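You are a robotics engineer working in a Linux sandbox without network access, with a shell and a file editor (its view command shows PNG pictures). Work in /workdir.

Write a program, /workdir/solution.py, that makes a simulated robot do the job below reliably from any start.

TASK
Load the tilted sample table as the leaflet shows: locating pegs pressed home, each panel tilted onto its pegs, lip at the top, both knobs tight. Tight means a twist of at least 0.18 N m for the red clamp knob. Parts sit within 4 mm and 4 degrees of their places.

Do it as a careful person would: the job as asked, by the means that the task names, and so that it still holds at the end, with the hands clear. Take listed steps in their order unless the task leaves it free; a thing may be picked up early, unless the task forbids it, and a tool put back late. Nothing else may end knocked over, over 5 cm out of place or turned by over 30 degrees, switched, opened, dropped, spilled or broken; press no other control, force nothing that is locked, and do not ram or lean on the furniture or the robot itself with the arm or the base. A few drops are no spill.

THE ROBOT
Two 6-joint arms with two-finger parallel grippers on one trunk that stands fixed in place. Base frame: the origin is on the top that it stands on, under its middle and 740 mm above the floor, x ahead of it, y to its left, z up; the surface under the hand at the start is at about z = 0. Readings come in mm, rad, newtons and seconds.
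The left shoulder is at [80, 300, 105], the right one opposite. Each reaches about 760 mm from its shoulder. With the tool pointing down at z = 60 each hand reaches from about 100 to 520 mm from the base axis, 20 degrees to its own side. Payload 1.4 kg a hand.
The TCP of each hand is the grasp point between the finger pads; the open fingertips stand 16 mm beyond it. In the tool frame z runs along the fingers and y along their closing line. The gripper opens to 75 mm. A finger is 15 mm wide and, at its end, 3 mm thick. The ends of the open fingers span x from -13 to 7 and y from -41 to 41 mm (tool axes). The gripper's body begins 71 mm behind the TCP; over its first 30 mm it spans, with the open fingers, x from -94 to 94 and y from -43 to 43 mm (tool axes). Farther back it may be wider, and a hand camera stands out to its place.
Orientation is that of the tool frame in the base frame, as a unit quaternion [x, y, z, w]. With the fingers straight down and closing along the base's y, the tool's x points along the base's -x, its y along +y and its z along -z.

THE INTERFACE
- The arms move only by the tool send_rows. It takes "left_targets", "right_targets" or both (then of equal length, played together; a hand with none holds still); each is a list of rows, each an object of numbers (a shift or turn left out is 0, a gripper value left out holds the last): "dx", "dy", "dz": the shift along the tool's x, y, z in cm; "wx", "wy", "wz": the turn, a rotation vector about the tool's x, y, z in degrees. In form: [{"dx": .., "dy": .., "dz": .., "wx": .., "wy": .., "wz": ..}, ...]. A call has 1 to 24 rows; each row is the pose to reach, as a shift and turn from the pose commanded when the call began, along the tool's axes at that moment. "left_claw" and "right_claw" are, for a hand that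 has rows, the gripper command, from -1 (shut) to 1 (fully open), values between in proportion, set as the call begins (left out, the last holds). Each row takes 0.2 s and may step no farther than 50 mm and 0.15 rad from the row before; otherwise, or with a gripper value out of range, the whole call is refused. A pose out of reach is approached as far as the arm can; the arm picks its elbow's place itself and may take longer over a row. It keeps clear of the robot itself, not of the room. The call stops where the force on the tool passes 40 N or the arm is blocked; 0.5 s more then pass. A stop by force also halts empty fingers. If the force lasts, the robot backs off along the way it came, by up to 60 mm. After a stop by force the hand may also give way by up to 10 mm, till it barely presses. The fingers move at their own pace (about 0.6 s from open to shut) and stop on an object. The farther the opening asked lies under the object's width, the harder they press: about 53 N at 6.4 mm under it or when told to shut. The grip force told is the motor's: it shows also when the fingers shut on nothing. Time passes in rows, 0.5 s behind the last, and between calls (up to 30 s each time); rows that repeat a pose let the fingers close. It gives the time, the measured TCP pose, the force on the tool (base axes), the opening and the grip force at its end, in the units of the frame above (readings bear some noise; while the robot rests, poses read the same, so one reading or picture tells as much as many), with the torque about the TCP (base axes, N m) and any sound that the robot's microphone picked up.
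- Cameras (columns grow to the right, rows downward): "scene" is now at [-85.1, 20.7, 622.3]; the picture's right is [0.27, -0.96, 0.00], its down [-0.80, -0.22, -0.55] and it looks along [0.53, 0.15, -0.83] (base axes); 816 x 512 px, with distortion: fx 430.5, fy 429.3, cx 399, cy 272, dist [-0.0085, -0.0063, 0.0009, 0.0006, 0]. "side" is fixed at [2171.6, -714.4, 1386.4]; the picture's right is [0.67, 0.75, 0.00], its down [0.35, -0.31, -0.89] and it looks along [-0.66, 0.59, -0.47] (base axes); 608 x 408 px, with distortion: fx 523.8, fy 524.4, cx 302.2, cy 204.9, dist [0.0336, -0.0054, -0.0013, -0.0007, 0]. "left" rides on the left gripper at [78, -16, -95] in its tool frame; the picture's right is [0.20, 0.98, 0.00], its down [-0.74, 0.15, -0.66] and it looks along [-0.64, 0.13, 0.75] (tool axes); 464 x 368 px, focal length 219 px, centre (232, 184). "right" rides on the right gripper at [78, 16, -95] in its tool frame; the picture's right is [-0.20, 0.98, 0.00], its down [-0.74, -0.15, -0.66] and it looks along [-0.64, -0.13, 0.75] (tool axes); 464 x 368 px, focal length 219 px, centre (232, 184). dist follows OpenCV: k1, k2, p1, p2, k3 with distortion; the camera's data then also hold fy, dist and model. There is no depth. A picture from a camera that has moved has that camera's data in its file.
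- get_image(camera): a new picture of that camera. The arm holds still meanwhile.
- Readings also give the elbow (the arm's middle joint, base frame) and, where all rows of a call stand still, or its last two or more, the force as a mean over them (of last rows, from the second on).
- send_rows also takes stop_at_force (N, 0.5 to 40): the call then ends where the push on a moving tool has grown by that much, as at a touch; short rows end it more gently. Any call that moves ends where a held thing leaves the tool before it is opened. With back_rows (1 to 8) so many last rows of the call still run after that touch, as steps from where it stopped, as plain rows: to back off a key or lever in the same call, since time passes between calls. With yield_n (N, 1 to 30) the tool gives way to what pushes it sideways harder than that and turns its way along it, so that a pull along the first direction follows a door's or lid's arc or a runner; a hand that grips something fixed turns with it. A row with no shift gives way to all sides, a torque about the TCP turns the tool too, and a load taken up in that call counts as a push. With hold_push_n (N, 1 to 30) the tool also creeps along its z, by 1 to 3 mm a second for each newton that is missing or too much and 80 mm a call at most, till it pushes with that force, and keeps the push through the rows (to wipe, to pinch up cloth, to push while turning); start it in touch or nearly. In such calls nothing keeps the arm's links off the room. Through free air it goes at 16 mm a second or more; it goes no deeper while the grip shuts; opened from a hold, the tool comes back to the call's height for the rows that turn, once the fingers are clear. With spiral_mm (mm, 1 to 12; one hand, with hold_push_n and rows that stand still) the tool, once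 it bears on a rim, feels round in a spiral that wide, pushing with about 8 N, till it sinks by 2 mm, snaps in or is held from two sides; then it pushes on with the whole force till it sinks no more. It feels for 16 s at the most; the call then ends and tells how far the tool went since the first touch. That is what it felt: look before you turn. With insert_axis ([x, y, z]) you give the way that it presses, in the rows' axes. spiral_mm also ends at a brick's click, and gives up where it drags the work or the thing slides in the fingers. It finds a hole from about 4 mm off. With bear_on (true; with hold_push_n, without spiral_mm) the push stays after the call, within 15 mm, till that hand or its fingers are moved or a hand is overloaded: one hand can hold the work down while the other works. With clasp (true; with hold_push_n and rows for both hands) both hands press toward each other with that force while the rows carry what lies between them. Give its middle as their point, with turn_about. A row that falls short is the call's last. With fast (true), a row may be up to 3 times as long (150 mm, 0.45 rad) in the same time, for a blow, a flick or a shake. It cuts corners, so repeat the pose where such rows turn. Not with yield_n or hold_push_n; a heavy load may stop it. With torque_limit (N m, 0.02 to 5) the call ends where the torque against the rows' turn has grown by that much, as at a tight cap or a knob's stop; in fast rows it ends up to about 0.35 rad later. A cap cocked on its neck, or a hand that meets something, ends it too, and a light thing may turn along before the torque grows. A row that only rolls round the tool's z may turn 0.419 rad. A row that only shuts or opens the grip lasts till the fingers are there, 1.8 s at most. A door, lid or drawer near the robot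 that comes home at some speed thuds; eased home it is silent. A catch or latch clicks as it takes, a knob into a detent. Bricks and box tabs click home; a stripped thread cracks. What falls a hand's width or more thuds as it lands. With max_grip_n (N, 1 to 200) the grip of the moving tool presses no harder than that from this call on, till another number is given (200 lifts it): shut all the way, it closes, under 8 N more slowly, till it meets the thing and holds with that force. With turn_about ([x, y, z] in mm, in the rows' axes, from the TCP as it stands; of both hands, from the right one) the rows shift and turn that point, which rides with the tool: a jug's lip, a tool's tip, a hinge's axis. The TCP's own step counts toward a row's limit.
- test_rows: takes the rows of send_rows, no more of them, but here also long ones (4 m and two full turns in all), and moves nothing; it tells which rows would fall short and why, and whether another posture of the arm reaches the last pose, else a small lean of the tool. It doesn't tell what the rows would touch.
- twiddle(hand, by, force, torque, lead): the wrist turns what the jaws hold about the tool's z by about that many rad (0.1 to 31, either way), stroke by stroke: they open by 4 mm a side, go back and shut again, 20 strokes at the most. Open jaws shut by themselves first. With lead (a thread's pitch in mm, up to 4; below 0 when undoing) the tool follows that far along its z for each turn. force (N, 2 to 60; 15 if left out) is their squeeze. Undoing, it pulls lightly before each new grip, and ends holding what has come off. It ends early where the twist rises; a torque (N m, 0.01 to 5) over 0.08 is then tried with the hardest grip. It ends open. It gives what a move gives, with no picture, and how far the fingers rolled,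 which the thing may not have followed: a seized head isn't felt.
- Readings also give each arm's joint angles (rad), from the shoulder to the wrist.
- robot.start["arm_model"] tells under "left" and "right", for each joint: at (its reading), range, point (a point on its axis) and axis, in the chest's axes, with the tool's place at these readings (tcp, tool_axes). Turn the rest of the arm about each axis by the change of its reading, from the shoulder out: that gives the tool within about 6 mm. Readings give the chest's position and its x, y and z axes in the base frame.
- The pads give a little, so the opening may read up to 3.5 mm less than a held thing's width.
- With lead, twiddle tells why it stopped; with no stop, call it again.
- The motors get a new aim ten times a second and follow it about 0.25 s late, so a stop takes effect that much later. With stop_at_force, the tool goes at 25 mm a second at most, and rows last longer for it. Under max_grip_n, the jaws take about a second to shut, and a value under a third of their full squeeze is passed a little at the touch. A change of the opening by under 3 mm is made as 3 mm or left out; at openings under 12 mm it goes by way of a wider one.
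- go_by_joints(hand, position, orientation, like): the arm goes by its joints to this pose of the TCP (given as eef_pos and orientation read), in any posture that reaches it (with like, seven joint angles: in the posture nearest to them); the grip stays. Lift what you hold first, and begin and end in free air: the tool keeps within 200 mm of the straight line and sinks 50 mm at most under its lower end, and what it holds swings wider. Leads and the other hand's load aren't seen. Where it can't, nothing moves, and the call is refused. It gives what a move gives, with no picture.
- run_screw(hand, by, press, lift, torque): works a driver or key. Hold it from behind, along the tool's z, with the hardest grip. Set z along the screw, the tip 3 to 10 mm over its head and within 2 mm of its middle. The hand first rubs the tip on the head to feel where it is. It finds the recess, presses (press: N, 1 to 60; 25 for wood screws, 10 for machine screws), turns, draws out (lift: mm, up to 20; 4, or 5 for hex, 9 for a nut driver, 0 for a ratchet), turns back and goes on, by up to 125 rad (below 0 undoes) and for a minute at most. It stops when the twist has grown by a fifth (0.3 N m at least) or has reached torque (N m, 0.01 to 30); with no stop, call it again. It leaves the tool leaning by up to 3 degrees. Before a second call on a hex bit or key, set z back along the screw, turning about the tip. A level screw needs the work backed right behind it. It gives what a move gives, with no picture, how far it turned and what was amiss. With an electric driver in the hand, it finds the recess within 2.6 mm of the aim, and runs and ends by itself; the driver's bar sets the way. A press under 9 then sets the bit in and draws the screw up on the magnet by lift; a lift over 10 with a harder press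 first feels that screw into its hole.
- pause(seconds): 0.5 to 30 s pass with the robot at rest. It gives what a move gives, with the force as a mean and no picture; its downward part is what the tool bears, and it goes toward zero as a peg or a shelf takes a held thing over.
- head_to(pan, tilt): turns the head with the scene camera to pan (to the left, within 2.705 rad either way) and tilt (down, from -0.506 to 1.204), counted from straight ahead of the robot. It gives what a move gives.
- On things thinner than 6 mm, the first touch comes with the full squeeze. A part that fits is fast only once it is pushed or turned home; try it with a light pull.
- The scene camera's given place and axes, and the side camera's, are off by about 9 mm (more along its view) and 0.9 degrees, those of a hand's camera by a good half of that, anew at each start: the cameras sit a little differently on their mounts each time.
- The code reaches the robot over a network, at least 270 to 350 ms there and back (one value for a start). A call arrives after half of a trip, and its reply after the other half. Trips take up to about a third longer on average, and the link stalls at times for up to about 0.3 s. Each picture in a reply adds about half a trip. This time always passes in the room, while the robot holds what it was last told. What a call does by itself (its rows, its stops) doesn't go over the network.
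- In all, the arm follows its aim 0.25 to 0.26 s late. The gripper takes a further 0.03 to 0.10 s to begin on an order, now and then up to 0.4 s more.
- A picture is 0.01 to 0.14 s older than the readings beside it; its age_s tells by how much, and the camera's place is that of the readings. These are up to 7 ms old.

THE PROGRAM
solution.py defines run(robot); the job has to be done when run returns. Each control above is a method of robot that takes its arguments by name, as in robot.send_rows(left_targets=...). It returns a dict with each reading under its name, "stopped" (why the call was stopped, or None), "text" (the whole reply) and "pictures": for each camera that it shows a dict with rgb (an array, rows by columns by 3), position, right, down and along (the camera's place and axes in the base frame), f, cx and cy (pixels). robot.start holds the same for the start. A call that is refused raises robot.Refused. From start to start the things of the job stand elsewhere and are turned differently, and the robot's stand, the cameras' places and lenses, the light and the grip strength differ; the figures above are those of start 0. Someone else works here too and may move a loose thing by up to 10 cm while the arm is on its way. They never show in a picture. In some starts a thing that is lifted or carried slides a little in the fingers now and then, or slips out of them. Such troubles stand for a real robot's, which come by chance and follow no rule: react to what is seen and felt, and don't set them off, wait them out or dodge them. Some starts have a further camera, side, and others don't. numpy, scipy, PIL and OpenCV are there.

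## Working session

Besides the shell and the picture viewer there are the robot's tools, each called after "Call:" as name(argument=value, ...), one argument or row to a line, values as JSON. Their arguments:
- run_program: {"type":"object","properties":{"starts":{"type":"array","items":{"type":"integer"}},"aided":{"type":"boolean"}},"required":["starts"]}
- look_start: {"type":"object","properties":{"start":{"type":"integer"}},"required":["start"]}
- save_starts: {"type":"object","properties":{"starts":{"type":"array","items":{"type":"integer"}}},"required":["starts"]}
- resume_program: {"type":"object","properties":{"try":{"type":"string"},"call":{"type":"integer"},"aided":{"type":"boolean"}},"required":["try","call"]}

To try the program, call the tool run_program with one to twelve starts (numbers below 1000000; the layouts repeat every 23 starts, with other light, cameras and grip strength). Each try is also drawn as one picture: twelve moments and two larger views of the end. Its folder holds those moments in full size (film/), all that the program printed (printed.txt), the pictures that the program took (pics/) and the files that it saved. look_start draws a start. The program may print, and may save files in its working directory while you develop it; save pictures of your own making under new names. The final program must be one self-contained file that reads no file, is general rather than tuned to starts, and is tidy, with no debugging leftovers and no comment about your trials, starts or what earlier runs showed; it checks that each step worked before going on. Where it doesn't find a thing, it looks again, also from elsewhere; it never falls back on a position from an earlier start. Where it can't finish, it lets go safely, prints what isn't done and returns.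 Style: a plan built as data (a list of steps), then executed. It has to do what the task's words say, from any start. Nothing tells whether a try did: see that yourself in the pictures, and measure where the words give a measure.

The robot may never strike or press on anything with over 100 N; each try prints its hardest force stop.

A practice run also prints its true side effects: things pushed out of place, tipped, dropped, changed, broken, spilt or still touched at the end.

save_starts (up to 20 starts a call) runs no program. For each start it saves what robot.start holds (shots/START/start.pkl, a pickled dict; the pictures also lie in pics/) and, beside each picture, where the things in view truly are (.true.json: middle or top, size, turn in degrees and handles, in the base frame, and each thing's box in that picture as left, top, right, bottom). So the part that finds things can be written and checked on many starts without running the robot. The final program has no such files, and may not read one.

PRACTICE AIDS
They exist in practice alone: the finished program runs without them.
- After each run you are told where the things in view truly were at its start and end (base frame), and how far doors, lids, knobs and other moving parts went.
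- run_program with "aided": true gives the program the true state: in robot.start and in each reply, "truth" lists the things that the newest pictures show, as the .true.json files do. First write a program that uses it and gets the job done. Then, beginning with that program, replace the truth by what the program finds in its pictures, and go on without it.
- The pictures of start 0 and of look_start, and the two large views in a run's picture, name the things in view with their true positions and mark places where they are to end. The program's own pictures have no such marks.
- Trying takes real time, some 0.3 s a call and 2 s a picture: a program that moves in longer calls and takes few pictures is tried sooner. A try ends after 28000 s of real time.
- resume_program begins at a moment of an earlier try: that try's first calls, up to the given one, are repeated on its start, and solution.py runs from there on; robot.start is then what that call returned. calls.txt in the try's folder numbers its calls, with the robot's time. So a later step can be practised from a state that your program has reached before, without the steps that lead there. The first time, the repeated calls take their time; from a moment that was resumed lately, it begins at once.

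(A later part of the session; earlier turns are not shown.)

Call:
run_program(
  starts=[138,139,140,141,142,143,144,145,146,147,148,149],
)

```text
start 138: the program ran to its end; ended at 1304 s after 559 calls; force stops 0; side effects: none; picture: runs/053_start138/film.png
truly, at the start (base frame, mm): silver sample panel middle [152.0, 460.0, 41.0], turned -122.0 degrees; gold sample panel middle [440.0, 510.0, 41.0], turned -112.0 degrees; black sample panel middle [523.0, -87.0, 41.0], turned -61.0 degrees; white locating peg middle [220.0, 33.0, 10.0], turned -3.0 degrees; white locating peg middle [277.0, 3.0, 10.0], turned -16.0 degrees; white locating peg middle [238.0, -120.0, 25.0], turned -90.0 degrees; white locating peg middle [292.0, -120.0, 25.0], turned -90.0 degrees; white locating peg middle [277.0, -253.0, 10.0], turned 42.0 degrees; white locating peg middle [292.0, -172.0, 25.0], turned -90.0 degrees; red clamp knob middle [417.0, -219.0, 13.0], turned -47.0 degrees; red clamp knob middle [435.0, -332.0, 13.0], turned -76.0 degrees; peg block middle [265.0, -120.0, 10.0], turned -90.0 degrees; panel rest middle [152.0, 460.0, 15.0], turned -122.0 degrees; panel rest middle [523.0, -87.0, 15.0], turned -61.0 degrees; panel rest middle [440.0, 510.0, 15.0], turned -112.0 degrees; batch tag carton middle [700.0, -435.0, 45.0], turned -101.0 degrees
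truly, at the end (base frame, mm): silver sample panel middle [382.0, 74.0, 133.0], turned -90.0 degrees; gold sample panel middle [382.0, 324.0, 133.0], turned -90.0 degrees; black sample panel middle [382.0, 202.0, 133.0], turned -90.0 degrees; white locating peg middle [328.0, 231.0, 67.0], turned -92.0 degrees; white locating peg middle [328.0, 295.0, 67.0], turned -78.0 degrees; white locating peg middle [328.0, 169.0, 67.0], turned -111.0 degrees; white locating peg middle [328.0, 105.0, 67.0], turned -62.0 degrees; white locating peg middle [329.0, 357.0, 67.0], turned -50.0 degrees; white locating peg middle [329.0, 43.0, 67.0], turned -140.0 degrees; red clamp knob middle [383.0, 263.0, 139.0], turned -30.0 degrees; red clamp knob middle [383.0, 137.0, 139.0], turned -5.0 degrees; panel rest middle [152.0, 460.0, 15.0], turned -122.0 degrees; peg block middle [265.0, -121.0, 10.0], turned -90.0 degrees; panel rest middle [441.0, 509.0, 15.0], turned -112.0 degrees
setbacks: [] DONE

calls 559 pictures 76 cpu 108.0

start 139: the simulator could not run this start; take another

start 140: the simulator could not run this start; take another

start 141: the simulator could not run this start; take another

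start 142: the program ran to its end; ended at 1366 s after 623 calls; force stops 0; side effects: none; picture: runs/053_start142/film.png
truly, at the start (base frame, mm): silver sample panel middle [245.0, 388.0, 41.0], turned -82.0 degrees; gold sample panel middle [490.0, 429.0, 41.0], turned -79.0 degrees; black sample panel middle [549.0, -188.0, 41.0], turned -80.0 degrees; white locating peg middle [199.0, 18.0, 10.0], turned -46.0 degrees; white locating peg middle [305.0, 50.0, 10.0], turned -32.0 degrees; white locating peg middle [203.0, -142.0, 10.0], turned 56.0 degrees; white locating peg middle [326.0, -161.0, 25.0], turned -90.0 degrees; white locating peg middle [171.0, -227.0, 10.0], turned -54.0 degrees; white locating peg middle [405.0, -174.0, 10.0], turned -93.0 degrees; red clamp knob middle [524.0, -305.0, 13.0], turned -75.0 degrees; red clamp knob middle [341.0, -320.0, 13.0], turned 24.0 degrees; peg block middle [299.0, -161.0, 10.0], turned -90.0 degrees; panel rest middle [549.0, -188.0, 15.0], turned -80.0 degrees; panel rest middle [490.0, 429.0, 15.0], turned -79.0 degrees; panel rest middle [245.0, 388.0, 15.0], turned -82.0 degrees; batch tag carton middle [750.0, -485.0, 45.0], turned -101.0 degrees
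truly, at the end (base frame, mm): silver sample panel middle [432.0, 25.0, 133.0], turned -90.0 degrees; gold sample panel middle [432.0, 276.0, 133.0], turned -90.0 degrees; black sample panel middle [432.0, 151.0, 133.0], turned -90.0 degrees; white locating peg middle [379.0, 119.0, 67.0], turned -90.0 degrees; white locating peg middle [378.0, 181.0, 67.0], turned -103.0 degrees; white locating peg middle [379.0, 245.0, 67.0], turned -107.0 degrees; white locating peg middle [379.0, -7.0, 67.0], turned -51.0 degrees; white locating peg middle [379.0, 55.0, 67.0], turned -60.0 degrees; white locating peg middle [379.0, 307.0, 67.0], turned -78.0 degrees; red clamp knob middle [433.0, 87.0, 139.0], turned 85.0 degrees; red clamp knob middle [433.0, 213.0, 139.0], turned 45.0 degrees; panel rest middle [245.0, 388.0, 15.0], turned -82.0 degrees; peg block middle [299.0, -161.0, 10.0], turned -90.0 degrees; panel rest middle [490.0, 429.0, 15.0], turned -79.0 degrees
setbacks: [] DONE

calls 623 pictures 83 cpu 113.3

start 143: the program ran to its end; ended at 1391 s after 612 calls; force stops 0; side effects: none; picture: runs/053_start143/film.png
truly, at the start (base frame, mm): silver sample panel middle [206.0, 397.0, 41.0], turned -68.0 degrees; gold sample panel middle [407.0, 415.0, 41.0], turned -81.0 degrees; black sample panel middle [492.0, -116.0, 41.0], turned -97.0 degrees; white locating peg middle [266.0, -13.0, 10.0], turned -125.0 degrees; white locating peg middle [258.0, 64.0, 10.0], turned -144.0 degrees; white locating peg middle [78.0, -69.0, 10.0], turned -8.0 degrees; white locating peg middle [342.0, -170.0, 25.0], turned -90.0 degrees; white locating peg middle [406.0, -315.0, 10.0], turned 162.0 degrees; white locating peg middle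 [342.0, -222.0, 25.0], turned -90.0 degrees; red clamp knob middle [275.0, -368.0, 13.0], turned -121.0 degrees; red clamp knob middle [423.0, -381.0, 13.0], turned 177.0 degrees; panel rest middle [206.0, 397.0, 15.0], turned -68.0 degrees; panel rest middle [407.0, 415.0, 15.0], turned -81.0 degrees; peg block middle [315.0, -170.0, 10.0], turned -90.0 degrees; panel rest middle [492.0, -116.0, 15.0], turned -97.0 degrees; batch tag carton middle [750.0, -485.0, 45.0], turned -101.0 degrees
truly, at the end (base frame, mm): silver sample panel middle [432.0, 26.0, 133.0], turned -90.0 degrees; gold sample panel middle [432.0, 277.0, 133.0], turned -90.0 degrees; black sample panel middle [432.0, 150.0, 133.0], turned -90.0 degrees; white locating peg middle [378.0, 245.0, 67.0], turned -114.0 degrees; white locating peg middle [379.0, 119.0, 67.0], turned 71.0 degrees; white locating peg middle [378.0, 307.0, 67.0], turned -77.0 degrees; white locating peg middle [378.0, 55.0, 67.0], turned -52.0 degrees; white locating peg middle [378.0, 181.0, 67.0], turned -104.0 degrees; white locating peg middle [378.0, -7.0, 67.0], turned -41.0 degrees; red clamp knob middle [433.0, 213.0, 139.0], turned -98.0 degrees; red clamp knob middle [433.0, 87.0, 139.0], turned -36.0 degrees; panel rest middle [206.0, 397.0, 15.0], turned -68.0 degrees; panel rest middle [406.0, 415.0, 15.0], turned -81.0 degrees; peg block middle [315.0, -170.0, 10.0], turned -90.0 degrees
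setbacks: ['"press peg 2 home": no room to hand the peg over.', '"press peg 1 home": the peg does not lie as it was seen.'] DONE

calls 612 pictures 82 cpu 115.1

start 144: the program ran to its end; ended at 1427 s after 631 calls; force stops 0; side effects: none; picture: runs/053_start144/film.png
truly, at the start (base frame, mm): silver sample panel middle [230.0, 402.0, 41.0], turned -71.0 degrees; gold sample panel middle [447.0, 410.0, 41.0], turned -92.0 degrees; black sample panel middle [506.0, -208.0, 41.0], turned -59.0 degrees; white locating peg middle [200.0, -51.0, 10.0], turned 174.0 degrees; white locating peg middle [356.0, -206.0, 10.0], turned -101.0 degrees; white locating peg middle [109.0, -140.0, 10.0], turned 175.0 degrees; white locating peg middle [292.0, -220.0, 25.0], turned -90.0 degrees; white locating peg middle [258.0, -326.0, 10.0], turned -21.0 degrees; red clamp knob middle [317.0, -409.0, 13.0], turned -74.0 degrees; red clamp knob middle [562.0, -372.0, 13.0], turned -44.0 degrees; panel rest middle [230.0, 402.0, 15.0], turned -71.0 degrees; panel rest middle [506.0, -208.0, 15.0], turned -59.0 degrees; peg block middle [265.0, -220.0, 10.0], turned -90.0 degrees; panel rest middle [447.0, 410.0, 15.0], turned -92.0 degrees; batch tag carton middle [700.0, -535.0, 45.0], turned -101.0 degrees; leaflet middle [647.0, 542.0, 133.0], turned -92.0 degrees
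truly, at the end (base frame, mm): silver sample panel middle [382.0, -25.0, 133.0], turned -90.0 degrees; gold sample panel middle [382.0, 227.0, 133.0], turned -90.0 degrees; black sample panel middle [382.0, 99.0, 133.0], turned -90.0 degrees; white locating peg middle [329.0, 131.0, 67.0], turned 40.0 degrees; white locating peg middle [329.0, 257.0, 67.0], turned 38.0 degrees; white locating peg middle [329.0, 5.0, 67.0], turned -70.0 degrees; white locating peg middle [329.0, -57.0, 67.0], turned -69.0 degrees; white locating peg middle [329.0, 69.0, 67.0], turned -68.0 degrees; white locating peg middle [329.0, 195.0, 67.0], turned 50.0 degrees; red clamp knob middle [383.0, 163.0, 139.0], turned -31.0 degrees; red clamp knob middle [383.0, 37.0, 139.0], turned -118.0 degrees; peg block middle [265.0, -220.0, 10.0], turned -90.0 degrees; panel rest middle [230.0, 402.0, 15.0], turned -71.0 degrees
setbacks: ['"start the right knob": the knob does not lie as it was seen.', '"tighten the right knob": the fingers missed the knob.'] DONE

calls 631 pictures 84 cpu 115.3

start 145: the program ran to its end; ended at 1436 s after 627 calls; force stops 0; side effects: none; picture: runs/053_start145/film.png
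truly, at the start (base frame, mm): silver sample panel middle [197.0, 422.0, 41.0], turned -113.0 degrees; gold sample panel middle [414.0, 425.0, 41.0], turned -108.0 degrees; black sample panel middle [560.0, -96.0, 41.0], turned -74.0 degrees; white locating peg middle [159.0, -30.0, 10.0], turned 130.0 degrees; white locating peg middle [260.0, -20.0, 25.0], turned -90.0 degrees; white locating peg middle [282.0, -205.0, 10.0], turned -5.0 degrees; white locating peg middle [260.0, -72.0, 25.0], turned -90.0 degrees; white locating peg middle [206.0, -123.0, 25.0], turned -90.0 degrees; white locating peg middle [295.0, -135.0, 10.0], turned -31.0 degrees; red clamp knob middle [465.0, -337.0, 13.0], turned -37.0 degrees; red clamp knob middle [547.0, -264.0, 13.0], turned 41.0 degrees; panel rest middle [197.0, 422.0, 15.0], turned -113.0 degrees; panel rest middle [414.0, 425.0, 15.0], turned -108.0 degrees; panel rest middle [560.0, -96.0, 15.0], turned -74.0 degrees; peg block middle [233.0, -71.0, 10.0], turned -90.0 degrees; batch tag carton middle [700.0, -485.0, 45.0], turned -101.0 degrees
truly, at the end (base frame, mm): silver sample panel middle [382.0, 24.0, 133.0], turned -90.0 degrees; gold sample panel middle [382.0, 278.0, 133.0], turned -90.0 degrees; black sample panel middle [382.0, 151.0, 133.0], turned -90.0 degrees; white locating peg middle [329.0, 181.0, 67.0], turned 108.0 degrees; white locating peg middle [328.0, 119.0, 67.0], turned -81.0 degrees; white locating peg middle [329.0, 245.0, 67.0], turned -37.0 degrees; white locating peg middle [329.0, -7.0, 67.0], turned -69.0 degrees; white locating peg middle [329.0, 55.0, 67.0], turned -120.0 degrees; white locating peg middle [329.0, 307.0, 67.0], turned -72.0 degrees; red clamp knob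 middle [383.0, 213.0, 139.0], turned 86.0 degrees; red clamp knob middle [383.0, 87.0, 139.0], turned -137.0 degrees; panel rest middle [197.0, 422.0, 15.0], turned -113.0 degrees; peg block middle [219.0, -67.0, 10.0], turned -98.0 degrees; panel rest middle [416.0, 425.0, 15.0], turned -107.0 degrees
setbacks: ['"press peg 2 home": no room to hand the peg over.', '"press peg 1 home": the fingers were held up on their way in.'] DONE

calls 627 pictures 84 cpu 126.4

start 146: the program ran to its end; ended at 1384 s after 623 calls; force stops 0; side effects: none; picture: runs/053_start146/film.png
truly, at the start (base frame, mm): silver sample panel middle [227.0, 288.0, 41.0], turned -74.0 degrees; gold sample panel middle [460.0, 451.0, 41.0], turned -61.0 degrees; black sample panel middle [597.0, -160.0, 41.0], turned -108.0 degrees; white locating peg middle [188.0, -28.0, 10.0], turned -119.0 degrees; white locating peg middle [391.0, -164.0, 10.0], turned -97.0 degrees; white locating peg middle [136.0, -178.0, 10.0], turned 123.0 degrees; white locating peg middle [378.0, -272.0, 10.0], turned -27.0 degrees; white locating peg middle [200.0, -215.0, 10.0], turned 90.0 degrees; white locating peg middle [372.0, -320.0, 10.0], turned 0.0 degrees; red clamp knob middle [540.0, -397.0, 13.0], turned 129.0 degrees; red clamp knob middle [444.0, -341.0, 13.0], turned -8.0 degrees; peg block middle [315.0, -220.0, 10.0], turned -90.0 degrees; panel rest middle [227.0, 288.0, 15.0], turned -74.0 degrees; panel rest middle [460.0, 451.0, 15.0], turned -61.0 degrees; panel rest middle [597.0, -160.0, 15.0], turned -108.0 degrees; leaflet middle [712.0, 538.0, 133.0], turned -95.0 degrees
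truly, at the end (base frame, mm): silver sample panel middle [432.0, -26.0, 133.0], turned -90.0 degrees; gold sample panel middle [432.0, 224.0, 133.0], turned -90.0 degrees; black sample panel middle [432.0, 102.0, 133.0], turned -90.0 degrees; white locating peg middle [379.0, 5.0, 67.0], turned -70.0 degrees; white locating peg middle [378.0, 195.0, 67.0], turned -95.0 degrees; white locating peg middle [378.0, 69.0, 67.0], turned -61.0 degrees; white locating peg middle [379.0, 257.0, 67.0], turned -93.0 degrees; white locating peg middle [378.0, -57.0, 67.0], turned -69.0 degrees; white locating peg middle [379.0, 131.0, 67.0], turned -90.0 degrees; red clamp knob middle [433.0, 37.0, 139.0], turned -69.0 degrees; red clamp knob middle [433.0, 163.0, 139.0], turned 30.0 degrees; panel rest middle [227.0, 288.0, 15.0], turned -74.0 degrees; peg block middle [315.0, -220.0, 10.0], turned -90.0 degrees
setbacks: [] DONE

calls 623 pictures 88 cpu 124.0

start 147: the program ran to its end; ended at 1495 s after 660 calls; force stops 0; side effects: none; picture: runs/053_start147/film.png
truly, at the start (base frame, mm): silver sample panel middle [242.0, 275.0, 41.0], turned -82.0 degrees; gold sample panel middle [457.0, 330.0, 41.0], turned -73.0 degrees; black sample panel middle [497.0, -208.0, 41.0], turned -91.0 degrees; white locating peg middle [234.0, -99.0, 10.0], turned 110.0 degrees; white locating peg middle [386.0, -215.0, 10.0], turned -118.0 degrees; white locating peg middle [137.0, -150.0, 10.0], turned -109.0 degrees; white locating peg middle [342.0, -270.0, 25.0], turned -90.0 degrees; white locating peg middle [288.0, -322.0, 25.0], turned -90.0 degrees; white locating peg middle [475.0, -346.0, 10.0], turned 83.0 degrees; red clamp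 knob middle [544.0, -307.0, 13.0], turned -88.0 degrees; red clamp knob middle [574.0, -433.0, 13.0], turned 37.0 degrees; panel rest middle [242.0, 275.0, 15.0], turned -82.0 degrees; peg block middle [315.0, -270.0, 10.0], turned -90.0 degrees; panel rest middle [497.0, -208.0, 15.0], turned -91.0 degrees; panel rest middle [457.0, 330.0, 15.0], turned -73.0 degrees; leaflet middle [713.0, 484.0, 133.0], turned -94.0 degrees
truly, at the end (base frame, mm): silver sample panel middle [432.0, -78.0, 133.0], turned -90.0 degrees; gold sample panel middle [432.0, 174.0, 133.0], turned -90.0 degrees; black sample panel middle [432.0, 50.0, 133.0], turned -90.0 degrees; white locating peg middle [379.0, 19.0, 67.0], turned -61.0 degrees; white locating peg middle [378.0, 207.0, 67.0], turned 42.0 degrees; white locating peg middle [378.0, 145.0, 67.0], turned -137.0 degrees; white locating peg middle [379.0, -45.0, 67.0], turned 179.0 degrees; white locating peg middle [379.0, -107.0, 67.0], turned -105.0 degrees; white locating peg middle [379.0, 81.0, 67.0], turned -50.0 degrees; red clamp knob middle [433.0, 113.0, 139.0], turned 73.0 degrees; red clamp knob middle [433.0, -13.0, 139.0], turned -34.0 degrees; panel rest middle [242.0, 275.0, 15.0], turned -82.0 degrees; peg block middle [315.0, -270.0, 10.0], turned -90.0 degrees; panel rest middle [456.0, 330.0, 15.0], turned -73.0 degrees; panel rest middle [497.0, -209.0, 15.0], turned -91.0 degrees
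setbacks: ['"press peg 2 home": no room to hand the peg over.'] DONE

calls 660 pictures 83 cpu 129.0

start 148: the program ran to its end; ended at 1346 s after 620 calls; force stops 0; side effects: none; picture: runs/053_start148/film.png
truly, at the start (base frame, mm): silver sample panel middle [264.0, 364.0, 41.0], turned -60.0 degrees; gold sample panel middle [479.0, 417.0, 41.0], turned -97.0 degrees; black sample panel middle [584.0, -175.0, 41.0], turned -119.0 degrees; white locating peg middle [175.0, -114.0, 10.0], turned 76.0 degrees; white locating peg middle [251.0, 44.0, 10.0], turned 93.0 degrees; white locating peg middle [228.0, -125.0, 10.0], turned 12.0 degrees; white locating peg middle [346.0, -176.0, 25.0], turned -88.0 degrees; white locating peg middle [120.0, -149.0, 10.0], turned 174.0 degrees; white locating peg middle [348.0, -228.0, 25.0], turned -88.0 degrees; red clamp knob middle [448.0, -151.0, 13.0], turned -144.0 degrees; red clamp knob middle [422.0, -306.0, 13.0], turned -99.0 degrees; peg block middle [319.0, -177.0, 10.0], turned -88.0 degrees; panel rest middle [264.0, 364.0, 15.0], turned -60.0 degrees; panel rest middle [479.0, 417.0, 15.0], turned -97.0 degrees; panel rest middle [584.0, -175.0, 15.0], turned -119.0 degrees; batch tag carton middle [750.0, -485.0, 45.0], turned -101.0 degrees
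truly, at the end (base frame, mm): silver sample panel middle [432.0, 23.0, 133.0], turned -90.0 degrees; gold sample panel middle [432.0, 276.0, 133.0], turned -90.0 degrees; black sample panel middle [432.0, 150.0, 133.0], turned -90.0 degrees; white locating peg middle [379.0, 245.0, 67.0], turned 52.0 degrees; white locating peg middle [379.0, 307.0, 67.0], turned 73.0 degrees; white locating peg middle [379.0, 181.0, 67.0], turned -120.0 degrees; white locating peg middle [378.0, 55.0, 67.0], turned -50.0 degrees; white locating peg middle [379.0, 119.0, 67.0], turned -97.0 degrees; white locating peg middle [378.0, -7.0, 67.0], turned -38.0 degrees; red clamp knob middle [433.0, 87.0, 139.0], turned -34.0 degrees; red clamp knob middle [433.0, 213.0, 139.0], turned -76.0 degrees; panel rest middle [264.0, 364.0, 15.0], turned -60.0 degrees; peg block middle [319.0, -177.0, 10.0], turned -88.0 degrees; panel rest middle [481.0, 417.0, 15.0], turned -97.0 degrees
setbacks: [] DONE

calls 620 pictures 83 cpu 116.7

start 149: the program ran to its end; ended at 1390 s after 606 calls; force stops 0; side effects: none; picture: runs/053_start149/film.png
truly, at the start (base frame, mm): silver sample panel middle [233.0, 424.0, 41.0], turned -110.0 degrees; gold sample panel middle [437.0, 433.0, 41.0], turned -74.0 degrees; black sample panel middle [541.0, -150.0, 41.0], turned -106.0 degrees; white locating peg middle [213.0, -12.0, 10.0], turned 122.0 degrees; white locating peg middle [292.0, -168.0, 25.0], turned -90.0 degrees; white locating peg middle [133.0, -91.0, 10.0], turned 31.0 degrees; white locating peg middle [292.0, -220.0, 25.0], turned -90.0 degrees; white locating peg middle [235.0, -337.0, 10.0], turned 25.0 degrees; white locating peg middle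 [292.0, -272.0, 25.0], turned -90.0 degrees; red clamp knob middle [303.0, -374.0, 13.0], turned 168.0 degrees; red clamp knob middle [528.0, -396.0, 13.0], turned -120.0 degrees; peg block middle [265.0, -220.0, 10.0], turned -90.0 degrees; panel rest middle [233.0, 424.0, 15.0], turned -110.0 degrees; panel rest middle [437.0, 433.0, 15.0], turned -74.0 degrees; panel rest middle [541.0, -150.0, 15.0], turned -106.0 degrees; batch tag carton middle [700.0, -535.0, 45.0], turned -101.0 degrees
truly, at the end (base frame, mm): silver sample panel middle [382.0, -25.0, 133.0], turned -90.0 degrees; gold sample panel middle [382.0, 227.0, 133.0], turned -90.0 degrees; black sample panel middle [382.0, 99.0, 133.0], turned -90.0 degrees; white locating peg middle [329.0, 257.0, 67.0], turned -74.0 degrees; white locating peg middle [329.0, 5.0, 67.0], turned -50.0 degrees; white locating peg middle [329.0, 131.0, 67.0], turned 36.0 degrees; white locating peg middle [329.0, 69.0, 67.0], turned -76.0 degrees; white locating peg middle [329.0, 195.0, 67.0], turned -101.0 degrees; white locating peg middle [329.0, -57.0, 67.0], turned -69.0 degrees; red clamp knob middle [383.0, 163.0, 139.0], turned 177.0 degrees; red clamp knob middle [383.0, 37.0, 139.0], turned -138.0 degrees; peg block middle [265.0, -220.0, 10.0], turned -90.0 degrees; panel rest middle [233.0, 424.0, 15.0], turned -110.0 degrees; panel rest middle [437.0, 433.0, 15.0], turned -74.0 degrees
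setbacks: ['"press peg 3 home": the fingers missed the peg.', '"press peg 3 home": the peg does not lie as it was seen.', '"press peg 2 home": no room to hand the peg over.'] DONE

calls 606 pictures 88 cpu 123.2
```

```bash
cd /workdir && for s in 143 145 147 149; do echo "== $s"; sed -n '/press peg 2/,/press peg 1/p' runs/053_start$s/out.txt | head -4 | cut -c1-330; done; echo; sed -n '/press peg 1/,/tilt the gold/p' runs/053_start145/out.txt | cut -c1-250 | head -5;  sed -n '/tighten the right/,/look over/p' runs/053_start144/out.txt | cut -c1-400 | head; grep -c "no room" runs/04[4-8]*/out.txt runs/051*/out.txt | grep -v ":0"
```

```text
== 143
--- press peg 2 home call 174 t 368.1 real 514
put peg [191. -42.  13.]
SLIP? 11.11 held 49 1.0 [-10.8  -0.6  -4.1   0.  -46.5   0. ] Setback in "press peg 2 home": no room to hand the peg over.
put peg [268.   0.  11.]
== 145
--- press peg 2 home call 175 t 382.4 real 548
put peg [ 300. -258.   10.]
SLIP? 17.34 held 53 0.91 [-10.8  -0.6  -0.3   0.  -43.3   0. ] Setback in "press peg 2 home": no room to hand the peg over.
put peg [ 373. -171.   11.]
== 147
--- press peg 2 home call 207 t 428.9 real 603
put peg [178. -68.  12.]
SLIP? 7.77 held 50 0.98 [ -5.8  -0.2  -0.1   0.  -32.4   0. ] Setback in "press peg 2 home": no room to hand the peg over.
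put peg [228.  57.  10.]
== 149
--- press peg 2 home call 173 t 387.3 real 516
put peg [ 227. -396.   12.]
SLIP? 8.34 held 51 1.0 [-12.1  -0.3  -1.8  -0.  -44.3  -0. ] Setback in "press peg 2 home": no room to hand the peg over.
put peg [158. -69.  12.]

--- press peg 1 home call 237 t 516.3 real 743
Setback in "press peg 1 home": the fingers were held up on their way in.
put peg [ 351. -189.   10.]
held 37 0.82 [-0.2 -0.2  0.9  0.   0.3 -0. ] handover 56 0.97 [ 1.78 -1.82  1.01]
held 24 0.86 [-1.9  0.  -1.9 -0.  -0.3  0. ] table 84 0.93 [ 0.8 -0.3 -0.2] tap -5.0 3.1 13.0 > 13.9; tap 0.1 0.4 13.3 > 14.1; tap 0.0 -0.4 13.2 > 13.9; tap -0.9 -0.3 6.9 > 6.2; 18 [-2.6  0.9  3.5] 5 25 [-2.8  2.5 -1. ] 6 left [-1.8 -0.1  0.6]
held 25 1.0 [ 0.3  0.1 -0.2 -0.   0.1  0. ] table 113 0.93 [-0.1 -0.3  0.2] tap 1.1 -0.4 3.3 > 3.4; rise 1.5; --- tighten the right knob call 527 t 1164.5 real 2212
table 91 0.83 [ 0.2 -0.1  0.2] . . . . . . . . . . . . . . (0.30 0.33) Setback in "tighten the right knob": the fingers missed the knob.
table 85 0.84 [-0.  -0.5 -0.4] (0.28 0.47) tight 25 2.0
--- look over the loaded table call 628 t 1417.3 real 2575
setbacks: ['"start the right knob": the knob does not lie as it was seen.', '"tighten the right knob": the fingers missed the knob.'] DONE
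runs/044_start26/out.txt:2
runs/046_start62/out.txt:2
```

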